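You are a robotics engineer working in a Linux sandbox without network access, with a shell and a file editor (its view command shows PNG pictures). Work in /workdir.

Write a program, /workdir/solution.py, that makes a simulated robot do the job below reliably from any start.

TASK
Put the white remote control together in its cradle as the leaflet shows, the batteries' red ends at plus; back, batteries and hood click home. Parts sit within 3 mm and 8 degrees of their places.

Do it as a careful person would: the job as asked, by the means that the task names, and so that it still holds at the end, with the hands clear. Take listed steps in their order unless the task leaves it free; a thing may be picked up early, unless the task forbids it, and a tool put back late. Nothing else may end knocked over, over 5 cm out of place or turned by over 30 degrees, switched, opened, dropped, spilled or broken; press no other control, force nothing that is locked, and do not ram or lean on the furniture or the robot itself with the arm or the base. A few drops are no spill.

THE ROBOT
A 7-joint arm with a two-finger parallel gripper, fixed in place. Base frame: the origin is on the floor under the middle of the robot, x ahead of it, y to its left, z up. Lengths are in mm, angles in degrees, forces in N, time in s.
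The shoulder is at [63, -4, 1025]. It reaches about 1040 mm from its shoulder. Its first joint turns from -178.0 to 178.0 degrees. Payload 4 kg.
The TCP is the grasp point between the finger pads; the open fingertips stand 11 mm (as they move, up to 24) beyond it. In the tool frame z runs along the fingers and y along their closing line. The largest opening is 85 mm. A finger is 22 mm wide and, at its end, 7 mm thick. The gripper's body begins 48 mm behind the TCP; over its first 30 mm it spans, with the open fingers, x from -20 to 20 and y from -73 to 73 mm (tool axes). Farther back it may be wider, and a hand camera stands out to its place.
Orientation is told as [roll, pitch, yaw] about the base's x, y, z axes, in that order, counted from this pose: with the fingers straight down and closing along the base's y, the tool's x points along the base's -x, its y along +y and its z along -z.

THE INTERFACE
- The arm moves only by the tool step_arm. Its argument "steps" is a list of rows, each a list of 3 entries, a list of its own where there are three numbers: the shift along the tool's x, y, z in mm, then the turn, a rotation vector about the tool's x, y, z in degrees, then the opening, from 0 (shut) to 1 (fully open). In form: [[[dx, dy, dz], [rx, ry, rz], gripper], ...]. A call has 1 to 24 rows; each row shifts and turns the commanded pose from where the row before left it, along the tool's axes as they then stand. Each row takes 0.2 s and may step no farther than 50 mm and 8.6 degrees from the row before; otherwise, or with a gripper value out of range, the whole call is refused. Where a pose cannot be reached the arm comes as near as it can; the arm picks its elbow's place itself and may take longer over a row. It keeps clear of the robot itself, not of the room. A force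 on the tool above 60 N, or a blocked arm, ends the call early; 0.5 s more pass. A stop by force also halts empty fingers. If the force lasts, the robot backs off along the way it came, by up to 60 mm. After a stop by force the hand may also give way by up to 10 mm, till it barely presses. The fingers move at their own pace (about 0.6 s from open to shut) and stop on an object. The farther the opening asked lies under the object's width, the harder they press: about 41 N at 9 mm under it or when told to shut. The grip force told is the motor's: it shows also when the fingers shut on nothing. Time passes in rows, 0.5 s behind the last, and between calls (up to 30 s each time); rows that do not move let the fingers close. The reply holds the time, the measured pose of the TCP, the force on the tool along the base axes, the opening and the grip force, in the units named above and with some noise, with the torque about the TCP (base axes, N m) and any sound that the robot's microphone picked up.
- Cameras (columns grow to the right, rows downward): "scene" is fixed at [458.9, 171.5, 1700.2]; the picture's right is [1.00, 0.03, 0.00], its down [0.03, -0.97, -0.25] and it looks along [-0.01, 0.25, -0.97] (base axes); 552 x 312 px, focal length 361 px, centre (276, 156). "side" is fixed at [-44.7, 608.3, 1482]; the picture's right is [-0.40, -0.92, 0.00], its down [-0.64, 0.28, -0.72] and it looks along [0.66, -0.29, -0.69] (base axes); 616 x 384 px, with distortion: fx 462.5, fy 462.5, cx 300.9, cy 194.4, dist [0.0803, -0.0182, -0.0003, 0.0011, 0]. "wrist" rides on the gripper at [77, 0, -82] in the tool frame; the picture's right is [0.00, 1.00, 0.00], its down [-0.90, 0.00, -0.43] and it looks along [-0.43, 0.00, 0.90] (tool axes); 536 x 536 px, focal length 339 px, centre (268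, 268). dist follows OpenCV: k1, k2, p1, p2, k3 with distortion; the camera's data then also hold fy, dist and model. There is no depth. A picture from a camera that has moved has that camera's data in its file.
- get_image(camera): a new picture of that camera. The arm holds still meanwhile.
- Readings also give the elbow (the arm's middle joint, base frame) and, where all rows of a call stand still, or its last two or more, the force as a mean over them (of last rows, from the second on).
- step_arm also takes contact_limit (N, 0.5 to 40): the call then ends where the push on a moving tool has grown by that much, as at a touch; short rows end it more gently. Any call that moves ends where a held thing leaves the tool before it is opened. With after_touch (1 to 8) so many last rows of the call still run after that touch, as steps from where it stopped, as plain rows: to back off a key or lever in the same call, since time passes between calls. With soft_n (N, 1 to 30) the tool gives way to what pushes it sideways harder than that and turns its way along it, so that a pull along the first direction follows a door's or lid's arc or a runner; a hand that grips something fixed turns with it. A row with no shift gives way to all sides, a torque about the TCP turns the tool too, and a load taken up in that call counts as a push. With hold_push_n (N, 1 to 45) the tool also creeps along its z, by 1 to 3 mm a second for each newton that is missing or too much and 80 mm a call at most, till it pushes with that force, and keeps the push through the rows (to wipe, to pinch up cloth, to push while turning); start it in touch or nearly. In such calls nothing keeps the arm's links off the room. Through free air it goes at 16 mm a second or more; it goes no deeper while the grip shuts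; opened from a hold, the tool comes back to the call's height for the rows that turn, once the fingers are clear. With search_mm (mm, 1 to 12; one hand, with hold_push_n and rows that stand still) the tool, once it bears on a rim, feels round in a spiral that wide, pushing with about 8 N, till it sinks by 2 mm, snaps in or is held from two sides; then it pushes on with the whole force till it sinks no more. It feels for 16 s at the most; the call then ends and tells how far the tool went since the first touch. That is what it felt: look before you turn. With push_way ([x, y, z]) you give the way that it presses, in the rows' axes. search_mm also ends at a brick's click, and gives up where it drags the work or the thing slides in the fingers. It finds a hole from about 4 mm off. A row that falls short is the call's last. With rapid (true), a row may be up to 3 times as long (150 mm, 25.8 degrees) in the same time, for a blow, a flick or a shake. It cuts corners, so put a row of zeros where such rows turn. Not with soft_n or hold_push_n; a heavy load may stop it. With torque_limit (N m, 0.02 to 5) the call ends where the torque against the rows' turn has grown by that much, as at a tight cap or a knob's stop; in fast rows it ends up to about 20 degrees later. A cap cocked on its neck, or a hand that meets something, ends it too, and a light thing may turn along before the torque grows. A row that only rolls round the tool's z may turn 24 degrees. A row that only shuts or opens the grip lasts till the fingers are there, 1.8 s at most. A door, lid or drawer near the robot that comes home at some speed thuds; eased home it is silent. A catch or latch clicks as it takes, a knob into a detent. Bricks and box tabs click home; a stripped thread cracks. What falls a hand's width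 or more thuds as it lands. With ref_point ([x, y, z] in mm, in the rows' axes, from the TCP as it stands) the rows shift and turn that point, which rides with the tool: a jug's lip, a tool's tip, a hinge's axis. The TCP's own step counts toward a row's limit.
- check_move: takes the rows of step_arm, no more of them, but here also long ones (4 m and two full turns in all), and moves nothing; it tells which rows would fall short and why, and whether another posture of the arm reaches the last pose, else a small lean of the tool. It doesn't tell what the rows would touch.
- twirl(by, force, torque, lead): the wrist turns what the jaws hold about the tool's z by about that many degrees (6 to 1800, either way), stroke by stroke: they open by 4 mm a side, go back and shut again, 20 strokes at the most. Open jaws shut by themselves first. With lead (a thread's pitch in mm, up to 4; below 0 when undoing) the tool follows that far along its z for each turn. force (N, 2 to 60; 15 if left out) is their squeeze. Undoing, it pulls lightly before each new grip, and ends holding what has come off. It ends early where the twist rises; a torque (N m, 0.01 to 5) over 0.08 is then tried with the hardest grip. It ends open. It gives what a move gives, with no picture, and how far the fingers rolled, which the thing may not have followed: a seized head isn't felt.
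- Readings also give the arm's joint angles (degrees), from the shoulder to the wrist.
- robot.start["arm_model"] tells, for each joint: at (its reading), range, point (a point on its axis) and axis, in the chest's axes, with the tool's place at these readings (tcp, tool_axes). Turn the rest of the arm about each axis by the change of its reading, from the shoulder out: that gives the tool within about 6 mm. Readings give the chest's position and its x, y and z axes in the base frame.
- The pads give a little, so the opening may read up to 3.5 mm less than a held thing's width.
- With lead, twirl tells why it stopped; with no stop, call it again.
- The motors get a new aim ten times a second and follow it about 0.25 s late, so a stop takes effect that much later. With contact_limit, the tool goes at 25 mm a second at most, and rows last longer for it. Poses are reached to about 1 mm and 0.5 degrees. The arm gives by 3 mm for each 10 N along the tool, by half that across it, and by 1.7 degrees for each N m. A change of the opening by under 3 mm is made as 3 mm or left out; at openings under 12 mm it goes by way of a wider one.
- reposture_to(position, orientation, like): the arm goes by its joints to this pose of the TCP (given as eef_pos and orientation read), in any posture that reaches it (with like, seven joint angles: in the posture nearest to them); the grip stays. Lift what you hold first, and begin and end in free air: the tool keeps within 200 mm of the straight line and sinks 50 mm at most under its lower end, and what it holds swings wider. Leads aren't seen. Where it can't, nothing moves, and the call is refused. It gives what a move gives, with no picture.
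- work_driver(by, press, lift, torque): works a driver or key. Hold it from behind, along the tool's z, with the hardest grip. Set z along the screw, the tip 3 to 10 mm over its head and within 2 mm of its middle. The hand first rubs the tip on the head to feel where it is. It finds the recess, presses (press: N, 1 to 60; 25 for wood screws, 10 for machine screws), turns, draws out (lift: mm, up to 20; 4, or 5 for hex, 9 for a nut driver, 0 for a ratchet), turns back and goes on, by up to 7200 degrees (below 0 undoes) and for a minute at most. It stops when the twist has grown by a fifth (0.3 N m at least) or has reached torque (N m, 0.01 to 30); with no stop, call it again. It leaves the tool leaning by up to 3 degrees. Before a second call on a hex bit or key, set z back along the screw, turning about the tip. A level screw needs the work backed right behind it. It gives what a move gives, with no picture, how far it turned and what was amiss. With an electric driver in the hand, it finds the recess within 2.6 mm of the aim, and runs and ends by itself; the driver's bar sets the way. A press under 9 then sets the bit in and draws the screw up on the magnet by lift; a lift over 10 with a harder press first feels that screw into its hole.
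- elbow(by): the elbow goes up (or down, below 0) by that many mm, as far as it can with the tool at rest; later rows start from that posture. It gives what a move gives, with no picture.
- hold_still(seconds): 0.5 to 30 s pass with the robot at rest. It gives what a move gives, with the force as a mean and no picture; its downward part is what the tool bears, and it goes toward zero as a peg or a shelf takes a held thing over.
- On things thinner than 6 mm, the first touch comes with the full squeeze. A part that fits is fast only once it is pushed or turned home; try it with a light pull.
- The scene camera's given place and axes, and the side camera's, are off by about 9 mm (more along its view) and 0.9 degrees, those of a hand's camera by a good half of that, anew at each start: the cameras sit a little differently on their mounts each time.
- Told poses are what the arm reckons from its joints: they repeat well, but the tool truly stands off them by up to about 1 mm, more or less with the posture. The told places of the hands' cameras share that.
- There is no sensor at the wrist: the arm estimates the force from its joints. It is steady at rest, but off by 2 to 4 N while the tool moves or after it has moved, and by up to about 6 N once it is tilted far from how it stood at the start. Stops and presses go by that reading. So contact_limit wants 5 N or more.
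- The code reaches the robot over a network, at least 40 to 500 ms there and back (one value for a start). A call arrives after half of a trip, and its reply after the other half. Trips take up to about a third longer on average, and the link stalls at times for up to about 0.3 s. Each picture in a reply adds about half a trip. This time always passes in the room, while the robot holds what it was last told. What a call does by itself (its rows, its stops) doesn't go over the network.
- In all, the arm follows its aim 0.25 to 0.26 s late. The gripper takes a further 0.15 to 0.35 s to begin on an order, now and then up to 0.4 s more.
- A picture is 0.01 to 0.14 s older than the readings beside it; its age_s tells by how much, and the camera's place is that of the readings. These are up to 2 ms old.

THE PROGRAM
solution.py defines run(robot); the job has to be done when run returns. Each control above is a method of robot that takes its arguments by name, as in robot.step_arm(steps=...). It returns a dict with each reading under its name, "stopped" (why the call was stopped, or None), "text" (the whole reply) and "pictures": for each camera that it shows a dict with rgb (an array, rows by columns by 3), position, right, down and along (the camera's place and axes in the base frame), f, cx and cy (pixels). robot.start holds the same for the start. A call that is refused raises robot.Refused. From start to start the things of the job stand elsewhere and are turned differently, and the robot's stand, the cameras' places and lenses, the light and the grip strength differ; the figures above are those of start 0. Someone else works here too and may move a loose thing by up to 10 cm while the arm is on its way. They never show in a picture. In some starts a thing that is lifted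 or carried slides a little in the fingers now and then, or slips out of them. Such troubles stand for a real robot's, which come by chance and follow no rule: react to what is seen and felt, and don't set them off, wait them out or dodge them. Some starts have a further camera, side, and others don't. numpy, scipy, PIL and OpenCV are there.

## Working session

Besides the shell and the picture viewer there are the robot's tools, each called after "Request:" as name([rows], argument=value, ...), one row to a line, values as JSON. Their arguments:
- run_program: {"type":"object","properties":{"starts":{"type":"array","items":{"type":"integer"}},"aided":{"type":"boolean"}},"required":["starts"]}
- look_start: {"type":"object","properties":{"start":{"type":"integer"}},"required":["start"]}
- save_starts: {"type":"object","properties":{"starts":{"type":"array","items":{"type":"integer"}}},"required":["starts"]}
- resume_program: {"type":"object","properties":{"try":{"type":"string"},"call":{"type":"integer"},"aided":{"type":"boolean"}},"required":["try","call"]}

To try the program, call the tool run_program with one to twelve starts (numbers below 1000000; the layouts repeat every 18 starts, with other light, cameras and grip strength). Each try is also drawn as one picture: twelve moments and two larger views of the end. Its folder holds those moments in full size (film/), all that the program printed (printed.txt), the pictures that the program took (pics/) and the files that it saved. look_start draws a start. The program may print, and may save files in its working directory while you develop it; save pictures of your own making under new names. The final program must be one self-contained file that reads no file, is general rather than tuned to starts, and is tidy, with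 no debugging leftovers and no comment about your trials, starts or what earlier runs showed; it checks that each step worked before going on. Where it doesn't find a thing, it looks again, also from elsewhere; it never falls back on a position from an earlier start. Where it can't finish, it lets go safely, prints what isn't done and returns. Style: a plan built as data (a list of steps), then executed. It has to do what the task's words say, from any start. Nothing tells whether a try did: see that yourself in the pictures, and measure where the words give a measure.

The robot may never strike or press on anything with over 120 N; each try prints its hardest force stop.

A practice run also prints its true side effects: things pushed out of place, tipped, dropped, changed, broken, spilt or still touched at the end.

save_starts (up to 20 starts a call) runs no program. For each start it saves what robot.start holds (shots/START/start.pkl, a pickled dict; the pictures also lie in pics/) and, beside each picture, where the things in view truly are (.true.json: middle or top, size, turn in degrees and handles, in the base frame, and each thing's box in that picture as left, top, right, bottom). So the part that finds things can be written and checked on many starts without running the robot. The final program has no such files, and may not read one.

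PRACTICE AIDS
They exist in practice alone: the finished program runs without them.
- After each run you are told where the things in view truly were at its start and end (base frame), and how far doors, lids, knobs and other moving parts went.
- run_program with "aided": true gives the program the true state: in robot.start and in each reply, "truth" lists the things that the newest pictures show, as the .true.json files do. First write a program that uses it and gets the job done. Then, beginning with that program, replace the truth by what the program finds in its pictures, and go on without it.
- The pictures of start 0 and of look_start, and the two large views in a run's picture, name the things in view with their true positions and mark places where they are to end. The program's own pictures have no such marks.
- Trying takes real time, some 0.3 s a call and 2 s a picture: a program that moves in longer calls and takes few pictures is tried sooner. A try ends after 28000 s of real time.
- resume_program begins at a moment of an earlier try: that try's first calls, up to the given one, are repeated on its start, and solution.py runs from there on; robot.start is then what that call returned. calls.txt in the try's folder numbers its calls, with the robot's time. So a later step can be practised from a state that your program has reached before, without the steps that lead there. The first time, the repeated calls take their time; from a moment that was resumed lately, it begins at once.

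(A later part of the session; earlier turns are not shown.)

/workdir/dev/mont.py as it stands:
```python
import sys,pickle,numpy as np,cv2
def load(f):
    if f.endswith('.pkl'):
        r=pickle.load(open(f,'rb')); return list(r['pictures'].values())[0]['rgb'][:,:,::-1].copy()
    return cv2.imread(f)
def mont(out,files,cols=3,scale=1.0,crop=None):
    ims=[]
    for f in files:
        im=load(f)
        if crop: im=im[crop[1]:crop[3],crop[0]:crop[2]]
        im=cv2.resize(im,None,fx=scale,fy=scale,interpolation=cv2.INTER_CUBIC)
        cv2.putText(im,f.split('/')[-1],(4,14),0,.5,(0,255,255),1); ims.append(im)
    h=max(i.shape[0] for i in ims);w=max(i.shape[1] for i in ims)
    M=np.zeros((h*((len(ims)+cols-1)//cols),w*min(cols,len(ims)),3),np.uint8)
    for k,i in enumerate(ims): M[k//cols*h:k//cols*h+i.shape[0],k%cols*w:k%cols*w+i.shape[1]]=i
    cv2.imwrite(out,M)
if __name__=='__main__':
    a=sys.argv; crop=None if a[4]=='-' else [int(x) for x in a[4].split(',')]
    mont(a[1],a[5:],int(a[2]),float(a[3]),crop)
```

Request:
run_program(starts=[0,3,6,10,13,14,2,16], aided=true)

```text
start 0: the program ran to its end; ended at 97 s after 76 calls; force stops 0; side effects: none; picture: runs/013_start0/film.png
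truly, at the start (base frame, mm): round blue rocker middle [332.0, 530.0, 785.0], turned -45.0 degrees; black key mat middle [392.0, 470.0, 785.0], turned -45.0 degrees; green circuit board middle [428.0, 591.0, 789.0], turned -45.0 degrees; red window middle [658.0, 361.0, 788.0], turned -45.0 degrees; back shell middle [573.0, 297.0, 787.0], turned -45.0 degrees; yellow battery middle [686.0, 297.0, 785.0], turned -45.0 degrees; yellow battery middle [721.0, 332.0, 785.0], turned -45.0 degrees; white battery hood middle [460.0, 403.0, 784.0], turned -45.0 degrees; thick cradle board middle [523.0, 424.0, 766.0], turned -45.0 degrees; front shell middle [555.0, 456.0, 791.0], turned -45.0 degrees
truly, at the end (base frame, mm): round blue rocker middle [332.0, 530.0, 785.0], turned -45.0 degrees; black key mat middle [392.0, 470.0, 785.0], turned -45.0 degrees; green circuit board middle [428.0, 591.0, 789.0], turned -45.0 degrees; red window middle [658.0, 361.0, 788.0], turned -45.0 degrees; back shell middle [573.0, 297.0, 787.0], turned -45.0 degrees; yellow battery middle [686.0, 297.0, 785.0], turned -45.0 degrees; yellow battery middle [721.0, 332.0, 785.0], turned -45.0 degrees; white battery hood middle [460.0, 403.0, 784.0], turned -45.0 degrees; front shell middle [555.0, 456.0, 791.0], turned -45.0 degrees; thick cradle board middle [523.0, 424.0, 766.0], turned -45.0 degrees; remote leaflet middle [701.0, 623.0, 873.0], turned -43.0 degrees; battery middle [1036.0, 174.0, 745.0], turned 135.0 degrees; drying cloth middle [1061.0, 394.0, 741.0], its own corners [[1024.0, 581.0, 742.0], [879.0, 365.0, 745.0], [1095.0, 216.0, 741.0], [1240.0, 432.0, 743.0]], 100% lying open; battery middle [1054.0, 191.0, 745.0], turned -55.0 degrees
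truly, parts that move: wipe pack lid turns from 0 (shut) to 150 (open) degrees: -0 at the start, -0 to -0 on the way, -0 at the end
survey 0 0 [-0.17  0.28  0.42  0.    0.    0.2 ] [1.  0.5 1. ]
c0 0 0 [ 0.26  0.1   0.59  0.   -0.1   0.  ] [ 1.2 -0.1 -0.2]
c1 0 0 [0.23 1.06 0.02 0.4  0.1  0.2 ] [-0.6 -0.2  0.7]
c2 0 0 [ 0.31  0.31  0.13 -0.3   0.   -0.1 ] [1.2 0.1 0. ]
c3 0 0 [-0.01 -0.21 -0.53 -0.19 -0.2   0.07] [-0.4  0.4  0.8]
c4 0 0 [ 0.28 -0.07 -0.62  0.2  -0.    0.04] [ 0.5  1.2 -1.4]
c5 0 0 [ 0.35 -0.35 -0.27  0.2  -0.1  -0.1 ] [-0.1  1.6 -0.3]
pcb0 0 0 [ 0.24 -0.12  0.09  0.2  -0.1  -0.1 ] [0.7 0.2 0.4]
pcb-90 0 0 [ 0.5  -0.47  0.49 -0.2   0.    0.  ] [ 1.4 -0.5  0.3]
rock-90 0 0 [-0.09  0.34  0.09 -0.1   0.    0.  ] [0.3 1.4 1.2]
rock0 0 0 [0.2  0.21 0.09 0.2  0.1  0.  ] [0.3 0.8 0.1]
mat0 0 0 [ 0.14 -0.15  0.19  0.2   0.1   0.  ] [-0.1 -0.2  0.1]
mat-90 0 0 [-0.66 -0.09  0.59  0.   -0.1   0.1 ] [ 0.5  0.8 -0.6]
hood-90 0 0 [ 0.61  0.09 -0.11  0.   -0.1   0.1 ] [ 0.5 -0.4  0.8]
hood0 0 0 [ 0.1  -0.01  0.19  0.1  -0.3   0.1 ] [1.1 0.6 0.6]
back0 0 0 [ 0.54 -0.55  0.72  0.1  -0.1   0.  ] [-0.4  1.1 -0.5]
back-90 0 0 [ 0.   -0.97 -0.08  0.1   0.    0.  ] [ 1.1  1.2 -0.3]
bat-90 0 0 [-0.07 -0.29 -0.31 -0.1   0.    0.  ] [0.2 0.4 0.7]
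bat0 0 5 [-0.57  0.19  0.21  0.1  -0.01 -0.1 ] [1.1 1.  0. ]
win0 0 0 [-0.31 -0.12  0.49  0.2  -0.2  -0.1 ] [ 0.4 -0.6  0.8]
win-90 0 0 [ 0.21 -0.49 -0.51  0.    0.2   0.1 ] [1.2 0.7 0. ]
touch (0, -52) True [  0.1 -51.8   0.1] [ 0.7 -0.7  1. ]
touch (-150, -52) True [-150.08  -51.87    0.  ] [ 1.3 -0.5  0.7]
touch (160, -45) True [159.66 -44.77   0.  ] [-0.5 -0.6  0.7]

start 3: the program ran to its end; ended at 113 s after 76 calls; force stops 0; side effects: none; picture: runs/013_start3/film.png
truly, at the start (base frame, mm): round blue rocker middle [226.0, 636.0, 785.0], turned -45.0 degrees; black key mat middle [286.0, 576.0, 785.0], turned -45.0 degrees; green circuit board middle [322.0, 697.0, 789.0], turned -45.0 degrees; red window middle [551.0, 467.0, 788.0], turned -45.0 degrees; back shell middle [467.0, 403.0, 787.0], turned -45.0 degrees; yellow battery middle [580.0, 403.0, 785.0], turned -45.0 degrees; yellow battery middle [615.0, 439.0, 785.0], turned -45.0 degrees; white battery hood middle [353.0, 509.0, 784.0], turned -45.0 degrees
truly, at the end (base frame, mm): round blue rocker middle [226.0, 636.0, 785.0], turned -45.0 degrees; black key mat middle [286.0, 576.0, 785.0], turned -45.0 degrees; green circuit board middle [322.0, 697.0, 789.0], turned -45.0 degrees; red window middle [551.0, 467.0, 788.0], turned -45.0 degrees; back shell middle [467.0, 403.0, 787.0], turned -45.0 degrees; yellow battery middle [580.0, 403.0, 785.0], turned -45.0 degrees; yellow battery middle [615.0, 439.0, 785.0], turned -45.0 degrees; white battery hood middle [353.0, 509.0, 784.0], turned -45.0 degrees; front shell middle [449.0, 562.0, 791.0], turned -45.0 degrees; thick cradle board middle [417.0, 530.0, 766.0], turned -45.0 degrees; remote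 leaflet middle [585.0, 718.0, 873.0], turned -46.0 degrees; battery middle [930.0, 280.0, 745.0], turned 135.0 degrees; drying cloth middle [955.0, 500.0, 741.0], its own corners [[918.0, 687.0, 742.0], [773.0, 471.0, 745.0], [989.0, 322.0, 741.0], [1134.0, 538.0, 743.0]], 100% lying open; battery middle [948.0, 297.0, 745.0], turned -55.0 degrees
truly, parts that move: wipe pack lid turns from 0 (shut) to 150 (open) degrees: -0 at the start, -0 to -0 on the way, -0 at the end
survey 0 0 [ 0.3   0.3   0.03 -0.    0.    0.1 ] [0.5 0.6 0. ]
c0 0 0 [ 0.25  0.83 -1.34 -0.1   0.1  -0.08] [ 1.6 -0.3  2.7]
c1 0 0 [-0.03  0.42 -0.28  0.1  -0.2  -0.  ] [0.4 0.2 2.2]
c2 0 0 [-0.39  1.25 -0.67 -0.2   0.1   0.  ] [-0.7  0.8  0.8]
c3 0 0 [ 0.05  0.57  0.03 -0.09 -0.1  -0.16] [-0.5  0.4  0.7]
c4 0 0 [-0.71 -0.14  0.21  0.29 -0.1   0.06] [0.2 1.4 1.1]
c5 0 0 [ 0.9  -0.14 -0.47  0.2   0.1   0.2 ] [-1.1  1.5  0.8]
pcb0 0 5 [ 0.65 -0.06 -0.11  0.19 -0.12  0.1 ] [0.9 0.7 0.9]
pcb-90 0 0 [0.08 0.04 0.19 0.   0.   0.1 ] [ 0.6 -0.4  0.5]
rock-90 0 0 [0.48 0.43 0.19 0.   0.   0.1 ] [-1.1  0.4  1.4]
rock0 0 0 [ 0.05 -0.14 -0.21  0.1   0.   -0.2 ] [ 1.   1.7 -0.1]
mat0 0 0 [ 0.12  0.21  0.09  0.1   0.   -0.2 ] [-0.1  0.8  1. ]
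mat-90 0 0 [0.12 0.21 0.19 0.   0.   0.1 ] [0.8 0.9 1.1]
hood-90 0 0 [-0.23  0.32  0.19  0.    0.    0.1 ] [ 0.2 -0.1  1.4]
hood0 0 0 [ 0.3   0.28 -0.31 -0.1  -0.1  -0.1 ] [ 0.5 -1.6 -1.6]
back0 0 0 [ 1.3  -0.4   1.22 -0.1  -0.1  -0.1 ] [-1.2 -0.8  0.9]
back-90 0 0 [ 0.01  0.39  0.92 -0.1   0.1   0.  ] [0.4 0.1 2.1]
bat-90 0 0 [-0.35  0.22  0.19 -0.2   0.2   0.  ] [ 1.1 -0.5  0.3]
bat0 0 0 [ 0.54  0.17  0.39 -0.   -0.1   0.1 ] [ 0.9  0.8 -0.1]
win0 0 0 [-0.25  0.45 -0.91  0.1  -0.3   0.  ] [ 1.2 -1.1 -0.9]
win-90 0 0 [ 0.08 -0.26  0.29  0.2   0.    0.2 ] [0.8 1.1 2.9]
touch (0, -52) True [-2.000e-02 -5.253e+01  3.000e-01] [-0.2 -0.2  2. ]
touch (-150, -52) True [-149.72  -51.94    0.4 ] [ 0.7 -0.7  1.9]
touch (160, -45) True [159.68 -45.5    0.2 ] [-0.5 -1.4  0.7]

start 6: the program ran to its end; ended at 111 s after 76 calls; force stops 0; side effects: none; picture: runs/013_start6/film.png
truly, at the start (base frame, mm): round blue rocker middle [120.0, 601.0, 785.0], turned -45.0 degrees; black key mat middle [180.0, 541.0, 785.0], turned -45.0 degrees; green circuit board middle [216.0, 661.0, 789.0], turned -45.0 degrees; red window middle [445.0, 431.0, 788.0], turned -45.0 degrees; back shell middle [361.0, 368.0, 787.0], turned -45.0 degrees; yellow battery middle [474.0, 368.0, 785.0], turned -45.0 degrees; yellow battery middle [509.0, 403.0, 785.0], turned -45.0 degrees; white battery hood middle [247.0, 474.0, 784.0], turned -45.0 degrees; thick cradle board middle [311.0, 495.0, 766.0], turned -45.0 degrees; front shell middle [343.0, 527.0, 791.0], turned -45.0 degrees
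truly, at the end (base frame, mm): round blue rocker middle [120.0, 601.0, 785.0], turned -45.0 degrees; black key mat middle [180.0, 541.0, 785.0], turned -45.0 degrees; green circuit board middle [216.0, 661.0, 789.0], turned -45.0 degrees; red window middle [445.0, 431.0, 788.0], turned -45.0 degrees; back shell middle [361.0, 368.0, 787.0], turned -45.0 degrees; yellow battery middle [474.0, 368.0, 785.0], turned -45.0 degrees; yellow battery middle [509.0, 403.0, 785.0], turned -45.0 degrees; white battery hood middle [247.0, 474.0, 784.0], turned -45.0 degrees; front shell middle [343.0, 527.0, 791.0], turned -45.0 degrees; thick cradle board middle [311.0, 495.0, 766.0], turned -45.0 degrees; remote leaflet middle [473.0, 693.0, 873.0], turned -43.0 degrees; battery middle [824.0, 244.0, 745.0], turned 135.0 degrees; drying cloth middle [849.0, 465.0, 741.0], its own corners [[812.0, 652.0, 742.0], [667.0, 436.0, 745.0], [883.0, 287.0, 741.0], [1028.0, 503.0, 743.0]], 100% lying open; battery middle [842.0, 262.0, 745.0], turned -55.0 degrees
truly, parts that move: wipe pack lid turns from 0 (shut) to 150 (open) degrees: -0 at the start, -0 to -0 on the way, -0 at the end
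survey 0 0 [ 1.02  0.14  0.33  0.1   0.2  -0.03] [-1.6  1.5  1. ]
c0 0 0 [ 0.33 -0.25 -0.21 -0.1  -0.2  -0.08] [-1.5  0.2  1.9]
c1 0 0 [-0.05 -0.35  0.22  0.    0.1  -0.  ] [-1.2  0.1  0.7]
c2 0 0 [-0.61 -0.46 -0.97  0.    0.    0.  ] [-0.6  0.4  1.4]
c3 0 0 [-0.18  0.07 -0.49  0.19  0.2  -0.17] [-2.1  1.   1.9]
c4 0 0 [-0.37  0.28  0.04 -0.2   0.1  -0.04] [-1.   0.  -0.3]
c5 0 0 [ 0.42 -0.28 -0.67 -0.1  -0.1  -0.1 ] [-0.9  0.3  0.4]
pcb0 0 0 [ 0.46 -0.76 -0.01 -0.1  -0.1   0.  ] [-0.8 -0.9 -0.1]
pcb-90 0 0 [ 0.28  0.02  0.29  0.    0.   -0.1 ] [-0.6  0.4  1. ]
rock-90 0 0 [-0.17  0.27  0.29  0.    0.   -0.1 ] [-0.6  0.3  1. ]
rock0 0 0 [ 0.2  -0.22  0.39 -0.   -0.2   0.1 ] [-0.4  0.5 -0.8]
mat0 0 0 [-0.36 -0.36  0.49 -0.    0.1  -0.  ] [-0.4  0.5  1. ]
mat-90 0 0 [ 0.26 -0.72 -0.81 -0.1   0.1   0.2 ] [-0.2 -0.1  0.3]
hood-90 0 0 [ 0.26  0.02 -0.21 -0.1   0.1   0.1 ] [-0.3  0.  -0.4]
hood0 0 0 [-0.11 -0.5   0.09  0.2   0.1   0.1 ] [-0.3  0.1  0.5]
back0 0 0 [ 0.4   0.02 -0.38 -0.    0.2  -0.  ] [-0.7  1.4 -0.6]
back-90 0 0 [ 0.36  0.23  0.22  0.2   0.   -0.1 ] [-1.6  0.3  0.5]
bat-90 0 0 [-0.42 -0.22 -0.41 -0.1   0.   -0.1 ] [-1.1 -0.4  1.5]
bat0 0 0 [-0.29 -0.33  0.99  0.1  -0.1  -0.1 ] [-0.7 -0.6  0.6]
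win0 0 0 [ 0.12 -0.55  0.29  0.2  -0.3  -0.1 ] [-0.2 -0.2  0.5]
win-90 0 0 [ 0.28 -0.13 -0.21  0.    0.    0.3 ] [0.3 0.4 1.1]
touch (0, -52) True [ -0.17 -52.48   0.5 ] [-0.7 -0.2 -0.1]
touch (-150, -52) True [-150.08  -52.48    0.6 ] [-0.5 -0.1  0.6]
touch (160, -45) True [160.51 -44.83   0.4 ] [0.1 0.6 1.7]

start 10: the program ran to its end; ended at 111 s after 76 calls; force stops 0; side effects: none; picture: runs/013_start10/film.png
truly, at the start (base frame, mm): round blue rocker middle [155.0, 636.0, 785.0], turned -45.0 degrees; black key mat middle [216.0, 576.0, 785.0], turned -45.0 degrees; green circuit board middle [251.0, 697.0, 789.0], turned -45.0 degrees; red window middle [481.0, 467.0, 788.0], turned -45.0 degrees; back shell middle [396.0, 403.0, 787.0], turned -45.0 degrees; yellow battery middle [509.0, 403.0, 785.0], turned -45.0 degrees; yellow battery middle [544.0, 439.0, 785.0], turned -45.0 degrees; white battery hood middle [283.0, 509.0, 784.0], turned -45.0 degrees
truly, at the end (base frame, mm): round blue rocker middle [155.0, 636.0, 785.0], turned -45.0 degrees; black key mat middle [216.0, 576.0, 785.0], turned -45.0 degrees; green circuit board middle [251.0, 697.0, 789.0], turned -45.0 degrees; red window middle [481.0, 467.0, 788.0], turned -45.0 degrees; back shell middle [396.0, 403.0, 787.0], turned -45.0 degrees; yellow battery middle [509.0, 403.0, 785.0], turned -45.0 degrees; yellow battery middle [544.0, 439.0, 785.0], turned -45.0 degrees; white battery hood middle [283.0, 509.0, 784.0], turned -45.0 degrees; front shell middle [378.0, 562.0, 791.0], turned -45.0 degrees; thick cradle board middle [346.0, 530.0, 766.0], turned -45.0 degrees; remote leaflet middle [547.0, 711.0, 873.0], turned -44.0 degrees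; battery middle [859.0, 280.0, 745.0], turned 135.0 degrees; drying cloth middle [884.0, 500.0, 741.0], its own corners [[847.0, 687.0, 742.0], [702.0, 471.0, 745.0], [918.0, 322.0, 741.0], [1063.0, 538.0, 743.0]], 100% lying open; battery middle [877.0, 297.0, 745.0], turned -55.0 degrees
truly, parts that move: wipe pack lid turns from 0 (shut) to 150 (open) degrees: -0 at the start, -0 to -0 on the way, -0 at the end
survey 0 0 [ 0.15  0.79 -0.21  0.19  0.   -0.05] [-2.  -0.7 -1. ]
c0 0 0 [ 0.21 -0.87  0.48  0.1   0.1   0.08] [-0.6 -1.5 -2. ]
c1 0 0 [ 0.25  0.42 -0.18  0.1  -0.1  -0.  ] [-1.8 -0.6 -1. ]
c2 0 0 [-0.03  0.61 -0.07  0.    0.1  -0.3 ] [-2.   0.5 -1.6]
c3 0 0 [ 0.34 -0.07 -0.5   0.    0.1  -0.2 ] [-2.8 -2.5 -0.5]
c4 0 0 [ 0.57 -0.14  0.14  0.1  -0.1   0.12] [-0.1 -1.5 -1.7]
c5 0 0 [-0.44 -0.35  0.03 -0.    0.2   0.1 ] [-1.2 -1.1  0.4]
pcb0 0 0 [-0.76  0.38 -0.11 -0.    0.1   0.1 ] [-2.3 -2.7 -0.1]
pcb-90 0 0 [-0.06 -0.1  -0.11 -0.1   0.    0.2 ] [-1.4 -1.8 -0.5]
rock-90 0 0 [ 0.41  0.36  0.29 -0.1  -0.1   0.2 ] [-0.7 -1.6  0.8]
rock0 0 0 [-0.1  -0.14  0.39  0.2   0.1   0.2 ] [-1.9 -1.3 -1.8]
mat0 0 0 [ 0.05 -0.85 -0.21  0.1  -0.3   0.1 ] [-0.1 -1.4  0.2]
mat-90 0 0 [-0.73  0.21  0.59 -0.1  -0.2   0.  ] [-0.5  0.   0.6]
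hood-90 0 0 [ 0.12  0.25  0.19 -0.1  -0.2   0.  ] [ 0.3 -1.3 -0.7]
hood0 0 0 [-0.05 -0.49  0.19  0.1   0.    0.  ] [-1.7 -2.1  0.1]
back0 0 0 [ 0.17 -0.12 -0.28 -0.    0.2  -0.1 ] [-1.5  0.  -1.3]
back-90 0 0 [-0.56  0.39 -0.78  0.4   0.2   0.1 ] [-0.1 -0.1  0.1]
bat-90 0 0 [ 0.43  0.15 -0.11  0.1   0.2   0.1 ] [-0.9 -1.3  0. ]
bat0 0 0 [ 0.68 -0.4   0.29 -0.   -0.2  -0.1 ] [-1.4 -0.2 -0.2]
win0 0 0 [ 0.03  0.03 -0.91 -0.   -0.4  -0.1 ] [-0.9 -1.1 -0.9]
win-90 0 0 [ 0.08  0.02 -0.31  0.   -0.1  -0.  ] [ 0.2 -0.1 -1.4]
touch (0, -52) True [  0.1  -52.11   0.9 ] [-0.2 -0.2  0.2]
touch (-150, -52) True [-150.36  -52.11    0.9 ] [-1.3 -1.6  0.1]
touch (160, -45) True [159.07 -44.61   0.8 ] [-0.1 -1.   0.2]

start 13: the program ran to its end; ended at 101 s after 76 calls; force stops 0; side effects: none; picture: runs/013_start13/film.png
truly, at the start (base frame, mm): round blue rocker middle [191.0, 672.0, 785.0], turned -45.0 degrees; black key mat middle [251.0, 612.0, 785.0], turned -45.0 degrees; green circuit board middle [286.0, 732.0, 789.0], turned -45.0 degrees; red window middle [516.0, 502.0, 788.0], turned -45.0 degrees; back shell middle [431.0, 438.0, 787.0], turned -45.0 degrees; yellow battery middle [544.0, 439.0, 785.0], turned -45.0 degrees; yellow battery middle [580.0, 474.0, 785.0], turned -45.0 degrees; white battery hood middle [318.0, 545.0, 784.0], turned -45.0 degrees
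truly, at the end (base frame, mm): round blue rocker middle [191.0, 672.0, 785.0], turned -45.0 degrees; black key mat middle [251.0, 612.0, 785.0], turned -45.0 degrees; green circuit board middle [286.0, 732.0, 789.0], turned -45.0 degrees; red window middle [516.0, 502.0, 788.0], turned -45.0 degrees; back shell middle [431.0, 438.0, 787.0], turned -45.0 degrees; yellow battery middle [544.0, 439.0, 785.0], turned -45.0 degrees; yellow battery middle [580.0, 474.0, 785.0], turned -45.0 degrees; white battery hood middle [318.0, 545.0, 784.0], turned -45.0 degrees; front shell middle [414.0, 598.0, 791.0], turned -45.0 degrees; thick cradle board middle [382.0, 566.0, 766.0], turned -45.0 degrees; remote leaflet middle [575.0, 750.0, 873.0], turned -49.0 degrees; battery middle [894.0, 315.0, 745.0], turned 135.0 degrees; drying cloth middle [920.0, 535.0, 741.0], its own corners [[882.0, 723.0, 742.0], [737.0, 506.0, 745.0], [953.0, 357.0, 741.0], [1098.0, 573.0, 743.0]], 100% lying open; battery middle [912.0, 332.0, 745.0], turned -55.0 degrees
truly, parts that move: wipe pack lid turns from 0 (shut) to 150 (open) degrees: -0 at the start, -0 to -0 on the way, -0 at the end
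survey 0 0 [ 0.53  0.72 -0.84  0.1   0.2  -0.13] [-2.3  0.1 -0.7]
c0 0 0 [-0.78 -0.02  0.41 -0.   -0.1   0.2 ] [-0.7  0.7 -1. ]
c1 0 0 [ 0.81 -0.29 -0.38  0.2   0.1   0.1 ] [-0.9 -0.5  0.9]
c2 0 0 [-0.25 -0.31 -0.37 -0.1   0.1  -0.2 ] [-0.7  0.1 -0.7]
c3 0 0 [ 0.53  0.08 -0.21  0.   -0.1  -0.1 ] [-1.2  0.8  0.5]
c4 0 0 [ 0.27  0.08  1.12  0.29 -0.2   0.26] [ 0.1 -0.3 -1. ]
c5 0 0 [-0.02  0.36 -0.57  0.1   0.    0.2 ] [-0.6 -0.7 -0.6]
pcb0 5 5 [-0.08  0.08 -0.16  0.    0.    0.3 ] [-2.3  0.4 -1.2]
pcb-90 5 0 [ 0.   -0.6  -0.17  0.1   0.1   0.09] [-1.4 -0.8 -0.5]
rock-90 0 0 [-0.16  0.08  0.19 -0.2   0.   -0.2 ] [-1.8 -0.7  0.4]
rock0 0 0 [-0.45 -1.06  0.49 -0.   -0.1   0.1 ] [-0.5  1.  -0.6]
mat0 0 0 [-0.3   0.78  0.19 -0.   -0.1   0.  ] [-1.1  0.4 -0.9]
mat-90 0 0 [-0.09  0.14 -0.31  0.    0.1  -0.3 ] [-0.1 -0.2  0. ]
hood-90 0 0 [ 0.41 -0.18 -0.31  0.    0.    0.2 ] [-0.4  0.4 -0.3]
hood0 0 0 [-0.27 -0.14  0.69  0.1  -0.2   0.1 ] [-0.8 -1.3 -0.2]
back0 0 0 [-0.68  0.59 -0.38 -0.    0.   -0.1 ] [-1.7  1.4 -0.7]
back-90 0 0 [-0.13  0.39  0.22  0.2   0.    0.2 ] [-0.6 -0.3 -0.7]
bat-90 0 0 [ 0.15 -0.42  0.29  0.    0.    0.2 ] [-1.  -0.1 -0.2]
bat0 0 0 [-0.03  0.17 -0.61 -0.   -0.1   0.  ] [-1.4  0.3 -0.2]
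win0 0 0 [ 0.17 -0.12 -0.01 -0.   -0.2   0.  ] [-0.3  1.3 -0.3]
win-90 0 0 [-0.2   0.59  0.19  0.2   0.1   0.2 ] [-0.3  0.3 -0.9]
touch (0, -52) True [-5.000e-02 -5.175e+01  1.000e-01] [-1.3 -0.1  0.2]
touch (-150, -52) True [-1.5024e+02 -5.2180e+01  1.0000e-01] [-1.1  0.   0.4]
touch (160, -45) True [160.18 -44.4    0.2 ] [-0.6 -0.4  0. ]

start 14: the program ran to its end; ended at 98 s after 76 calls; force stops 0; side effects: none; picture: runs/013_start14/film.png
truly, at the start (base frame, mm): round blue rocker middle [297.0, 566.0, 785.0], turned -45.0 degrees; black key mat middle [357.0, 506.0, 785.0], turned -45.0 degrees; green circuit board middle [392.0, 626.0, 789.0], turned -45.0 degrees; red window middle [622.0, 396.0, 788.0], turned -45.0 degrees; back shell middle [537.0, 332.0, 787.0], turned -45.0 degrees; yellow battery middle [650.0, 332.0, 785.0], turned -45.0 degrees; yellow battery middle [686.0, 368.0, 785.0], turned -45.0 degrees; white battery hood middle [424.0, 438.0, 784.0], turned -45.0 degrees
truly, at the end (base frame, mm): round blue rocker middle [297.0, 566.0, 785.0], turned -45.0 degrees; black key mat middle [357.0, 506.0, 785.0], turned -45.0 degrees; green circuit board middle [392.0, 626.0, 789.0], turned -45.0 degrees; red window middle [622.0, 396.0, 788.0], turned -45.0 degrees; back shell middle [537.0, 332.0, 787.0], turned -45.0 degrees; yellow battery middle [650.0, 332.0, 785.0], turned -45.0 degrees; yellow battery middle [686.0, 368.0, 785.0], turned -45.0 degrees; white battery hood middle [424.0, 438.0, 784.0], turned -45.0 degrees; front shell middle [520.0, 492.0, 791.0], turned -45.0 degrees; thick cradle board middle [488.0, 460.0, 766.0], turned -45.0 degrees; remote leaflet middle [687.0, 639.0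, 873.0], turned -44.0 degrees; battery middle [1000.0, 209.0, 745.0], turned 135.0 degrees; drying cloth middle [1026.0, 429.0, 741.0], its own corners [[989.0, 616.0, 742.0], [843.0, 400.0, 745.0], [1059.0, 251.0, 741.0], [1204.0, 467.0, 743.0]], 100% lying open; battery middle [1018.0, 226.0, 745.0], turned -55.0 degrees
truly, parts that move: wipe pack lid turns from 0 (shut) to 150 (open) degrees: -0 at the start, -0 to -0 on the way, -0 at the end
survey 0 0 [ 0.73  0.02 -0.47  0.29  0.1  -0.08] [-1.2 -1.1  1.1]
c0 0 0 [ 0.84 -0.16 -0.62 -0.    0.2   0.  ] [-1.  -4.1  2.4]
c1 0 0 [ 0.04  0.21  0.12  0.   -0.1  -0.1 ] [-0.2 -0.5  2.4]
c2 0 0 [ 0.04  0.12 -0.27 -0.1   0.   -0.1 ] [ 0.4 -0.9  0.7]
c3 0 0 [ 0.62 -0.07 -0.06  0.   -0.2   0.1 ] [-1.5 -1.2  1.9]
c4 0 0 [ 0.38  0.5  -0.43  0.1   0.3  -0.08] [-2.7 -2.4  0.2]
c5 0 0 [-0.72  0.22 -0.07 -0.1   0.    0.2 ] [-0.1 -1.2  2.3]
pcb0 0 0 [ 0.09 -0.33 -0.41  0.1   0.1   0.1 ] [-1.3 -0.5  2.9]
pcb-90 0 0 [-0.63  0.04 -0.01  0.1   0.1   0.2 ] [-0.2  0.7  3.3]
rock-90 0 0 [-0.23  1.    0.09  0.1   0.1  -0.  ] [-1.6 -0.3  2. ]
rock0 0 0 [-0.24  0.14  0.99 -0.1   0.   -0.1 ] [-0.9 -0.6  1. ]
mat0 0 0 [ 0.69  0.21 -0.01 -0.1   0.   -0.2 ] [ 0.2 -2.1  1.6]
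mat-90 0 0 [ 0.19  0.   -0.61 -0.1   0.1   0.2 ] [-2.  -3.   1.9]
hood-90 0 0 [ 0.19  0.46  0.19 -0.1   0.1   0.2 ] [-0.2 -1.   1.7]
hood0 0 0 [-0.41  0.42  0.19  0.2   0.    0.2 ] [-0.6 -1.2  2.1]
back0 0 0 [ 0.87 -0.4   0.42  0.2  -0.1   0.2 ] [ 1.4 -0.9  2.6]
back-90 0 0 [ 0.57  0.25 -0.08  0.    0.1   0.1 ] [ 1.8 -1.9  0.2]
bat-90 0 0 [-0.2   0.5   0.59 -0.1   0.1   0.1 ] [-1.4 -1.6  2.2]
bat0 0 0 [ 0.33 -0.33 -0.31  0.3  -0.1   0.  ] [-1.2 -0.7  1.9]
win0 0 0 [-0.04 -0.33 -0.81 -0.1  -0.3  -0.  ] [-1.6  0.3  3.1]
win-90 0 0 [ 0.08  0.87 -0.41  0.1   0.    0.  ] [-0.5 -0.4  1.3]
touch (0, -52) True [  0.09 -52.6    0.7 ] [-0.2 -1.1  3.5]
touch (-150, -52) True [-150.53  -51.61    0.5 ] [-0.3 -1.9  3.9]
touch (160, -45) True [160.18 -45.39   0.9 ] [-0.6  0.1  2.9]

start 2: the program ran to its end; ended at 94 s after 76 calls; force stops 0; side effects: none; picture: runs/013_start2/film.png
truly, at the start (base frame, mm): round blue rocker middle [226.0, 424.0, 785.0], turned -45.0 degrees; black key mat middle [286.0, 364.0, 785.0], turned -45.0 degrees; green circuit board middle [322.0, 484.0, 789.0], turned -45.0 degrees; red window middle [552.0, 255.0, 788.0], turned -45.0 degrees; back shell middle [467.0, 191.0, 787.0], turned -45.0 degrees; yellow battery middle [580.0, 191.0, 785.0], turned -45.0 degrees; yellow battery middle [615.0, 226.0, 785.0], turned -45.0 degrees; white battery hood middle [354.0, 297.0, 784.0], turned -45.0 degrees; front shell middle [449.0, 350.0, 791.0], turned -45.0 degrees; thick cradle board middle [417.0, 318.0, 766.0], turned -45.0 degrees; remote leaflet middle [617.0, 496.0, 873.0], turned -46.0 degrees
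truly, at the end (base frame, mm): round blue rocker middle [226.0, 424.0, 785.0], turned -45.0 degrees; black key mat middle [286.0, 364.0, 785.0], turned -45.0 degrees; green circuit board middle [322.0, 484.0, 789.0], turned -45.0 degrees; red window middle [552.0, 255.0, 788.0], turned -45.0 degrees; back shell middle [467.0, 191.0, 787.0], turned -45.0 degrees; yellow battery middle [580.0, 191.0, 785.0], turned -45.0 degrees; yellow battery middle [615.0, 226.0, 785.0], turned -45.0 degrees; white battery hood middle [354.0, 297.0, 784.0], turned -45.0 degrees; front shell middle [449.0, 350.0, 791.0], turned -45.0 degrees; thick cradle board middle [417.0, 318.0, 766.0], turned -45.0 degrees; remote leaflet middle [617.0, 496.0, 873.0], turned -46.0 degrees; drying cloth middle [955.0, 288.0, 741.0], its own corners [[918.0, 475.0, 742.0], [773.0, 259.0, 745.0], [989.0, 110.0, 741.0], [1134.0, 326.0, 743.0]], 100% lying open
truly, parts that move: wipe pack lid turns from 0 (shut) to 150 (open) degrees: -0 at the start, -0 to -0 on the way, -0 at the end
survey 0 0 [-0.07  0.42  0.04 -0.    0.1  -0.2 ] [-0.4  0.1 -0.5]
c0 0 0 [-0.28  0.03 -0.01 -0.    0.1  -0.  ] [-0.4  0.3 -1.6]
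c1 0 0 [ 0.23  0.21  0.12  0.    0.2  -0.1 ] [-0.2 -0.2 -0.1]
c2 0 0 [-0.53  0.03 -0.57 -0.1   0.1  -0.3 ] [-1.4  0.5 -0.6]
c3 0 0 [ 0.65  0.35 -0.27  0.09 -0.1   0.06] [0. 0. 0.]
c4 0 0 [ 0.44  0.35 -0.55 -0.1  -0.    0.08] [-1.5  0.4 -0.8]
c5 0 0 [-0.07 -0.07 -0.17 -0.   -0.1   0.  ] [-0.1  0.8 -0.7]
pcb0 0 0 [-0.04 -0.4   0.19  0.1  -0.2  -0.  ] [-1.4  0.6 -0.3]
pcb-90 0 0 [ 0.43 -0.12 -0.01 -0.1  -0.3  -0.1 ] [-1.6  0.6 -0.1]
rock-90 0 0 [ 0.12  0.13 -0.11  0.   -0.2   0.  ] [-1.1  1.1 -0.6]
rock0 0 0 [ 0.06 -0.22 -0.41  0.1   0.   -0.2 ] [-2.2  0.3  0.7]
mat0 0 0 [-0.07 -0.36  0.19  0.1   0.   -0.2 ] [-1.5  1.3 -0.6]
mat-90 0 0 [-0.17  0.41 -0.11 -0.2   0.1   0.1 ] [-0.7 -0.1 -0.4]
hood-90 0 0 [-0.09 -0.05 -0.01 -0.1   0.   -0.1 ] [-0.7  0.7 -0.4]
hood0 0 0 [ 0.17  0.49  0.19 -0.   -0.2   0.1 ] [-1.6  0.3 -0.9]
back0 0 0 [-0.38 -0.48 -0.28 -0.    0.1   0.1 ] [-1.5  0.6  0.2]
back-90 0 0 [-0.42 -0.41  0.12  0.1  -0.3  -0.1 ] [-1.1 -0.7 -1.1]
bat-90 0 0 [-0.56 -0.5  -0.01  0.   -0.4  -0.1 ] [-0.9  0.1 -0.1]
bat0 0 0 [ 0.42  0.37 -0.41 -0.    0.1   0.1 ] [ 0.1  0.1 -1.7]
win0 0 0 [-0.03 -0.12 -0.11 -0.   -0.2   0.1 ] [-0.9 -0.7 -1.1]
win-90 0 0 [-0.21 -0.06 -0.31  0.3   0.1  -0.  ] [-0.9  0.6 -1.3]
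touch (0, -52) True [  0.64 -51.51   0.  ] [-0.4  0.  -1.2]
touch (-150, -52) True [-150.08  -52.03    0.  ] [-0.8 -0.4  0. ]
touch (160, -45) True [159.69 -44.72   0.  ] [-0.5 -0.1  1.3]

start 16: the program ran to its end; ended at 86 s after 76 calls; force stops 0; side effects: none; picture: runs/013_start16/film.png
truly, at the start (base frame, mm): round blue rocker middle [262.0, 601.0, 785.0], turned -45.0 degrees; black key mat middle [322.0, 541.0, 785.0], turned -45.0 degrees; green circuit board middle [357.0, 661.0, 789.0], turned -45.0 degrees; red window middle [587.0, 431.0, 788.0], turned -45.0 degrees; back shell middle [502.0, 368.0, 787.0], turned -45.0 degrees; yellow battery middle [615.0, 368.0, 785.0], turned -45.0 degrees; yellow battery middle [650.0, 403.0, 785.0], turned -45.0 degrees; white battery hood middle [389.0, 474.0, 784.0], turned -45.0 degrees
truly, at the end (base frame, mm): round blue rocker middle [262.0, 601.0, 785.0], turned -45.0 degrees; black key mat middle [322.0, 541.0, 785.0], turned -45.0 degrees; green circuit board middle [357.0, 661.0, 789.0], turned -45.0 degrees; red window middle [587.0, 431.0, 788.0], turned -45.0 degrees; back shell middle [502.0, 368.0, 787.0], turned -45.0 degrees; yellow battery middle [615.0, 368.0, 785.0], turned -45.0 degrees; yellow battery middle [650.0, 403.0, 785.0], turned -45.0 degrees; white battery hood middle [389.0, 474.0, 784.0], turned -45.0 degrees; front shell middle [484.0, 527.0, 791.0], turned -45.0 degrees; thick cradle board middle [452.0, 495.0, 766.0], turned -45.0 degrees; remote leaflet middle [624.0, 693.0, 873.0], turned -47.0 degrees; battery middle [965.0, 244.0, 745.0], turned 135.0 degrees; drying cloth middle [990.0, 465.0, 741.0], its own corners [[953.0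, 652.0, 742.0], [808.0, 436.0, 745.0], [1024.0, 287.0, 741.0], [1169.0, 503.0, 743.0]], 100% lying open; battery middle [983.0, 262.0, 745.0], turned -55.0 degrees
truly, parts that move: wipe pack lid turns from 0 (shut) to 150 (open) degrees: -0 at the start, -0 to -0 on the way, -0 at the end
survey 0 0 [ 0.06  0.3   0.38 -0.    0.   -0.2 ] [-0.2  1.5  1. ]
c0 0 0 [ 0.13  0.61 -0.24 -0.1   0.    0.02] [-0.9  1.3  0.9]
c1 0 0 [-0.32  0.28  0.52  0.    0.   -0.2 ] [-1.1  0.9 -0.3]
c2 0 0 [ 0.39  0.47 -1.37  0.1   0.1  -0.3 ] [ 0.9  2.2 -0.2]
c3 0 0 [ 0.35 -0.14  0.05  0.28  0.   -0.11] [-0.3  0.5  0.5]
c4 0 0 [-0.26  0.15  0.32  0.1  -0.2  -0.08] [-0.6  1.8 -0.4]
c5 0 0 [ 1.96 -0.07  0.53 -0.   -0.1   0.  ] [-1.1  1.8 -0.6]
pcb0 0 0 [-0.34 -0.04 -0.11  0.    0.    0.  ] [-0.9  0.5  0.8]
pcb-90 0 0 [-0.28  0.25  0.29 -0.2   0.    0.2 ] [-1.5  1.   1.4]
rock-90 0 0 [-0.02  0.36 -0.31 -0.2  -0.1   0.2 ] [0.4 0.8 0. ]
rock0 0 0 [-0.1   0.42  0.79 -0.1  -0.1   0.  ] [-0.3  0.4  0.2]
mat0 0 0 [-0.02  0.35 -0.01 -0.1  -0.1   0.  ] [-0.2  0.2  0.3]
mat-90 0 0 [ 0.55  0.07  0.29 -0.2  -0.1   0.2 ] [-1.3  1.   0.2]
hood-90 0 0 [-0.23  0.04 -0.21  0.1  -0.2   0.1 ] [-0.8  1.2  0.9]
hood0 0 0 [-0.2   0.07  0.29  0.2  -0.1   0.  ] [-0.7  0.5  0.6]
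back0 0 0 [ 0.17 -1.11 -0.88  0.2   0.1  -0.1 ] [-0.4  0.2  0.1]
back-90 0 0 [ 0.22  0.17 -0.48  0.1   0.2   0.  ] [-0.4 -0.1 -0.6]
bat-90 0 0 [-0.2  -0.06 -0.31 -0.2   0.1   0.  ] [-0.6 -0.2 -0.1]
bat0 0 0 [-0.24 -0.04 -0.01  0.2   0.   -0.2 ] [-0.5  1.6  0.6]
win0 0 0 [ 0.24  0.1  -0.31  0.2  -0.2  -0.2 ] [-0.1 -0.6  1. ]
win-90 0 0 [-0.2   0.17 -0.21 -0.1   0.   -0.1 ] [-1.3  1.6  0.2]
touch (0, -52) True [  0.41 -52.22   0.1 ] [-0.6  0.8  0.9]
touch (-150, -52) True [-149.57  -51.73    0.3 ] [-0.6 -0.1  0.7]
touch (160, -45) True [159.44 -44.7    0.3 ] [ 0.1 -0.9  0. ]
```

```bash
cd /workdir && python3 dev/mont.py /tmp/m.png 6 0.55 - $(for s in 14 10 6 13; do for n in survey c2 c5 pcb0 back0 win-90; do echo runs/013_start$s/$n.pkl; done; done)
```

```text
(no output)
```

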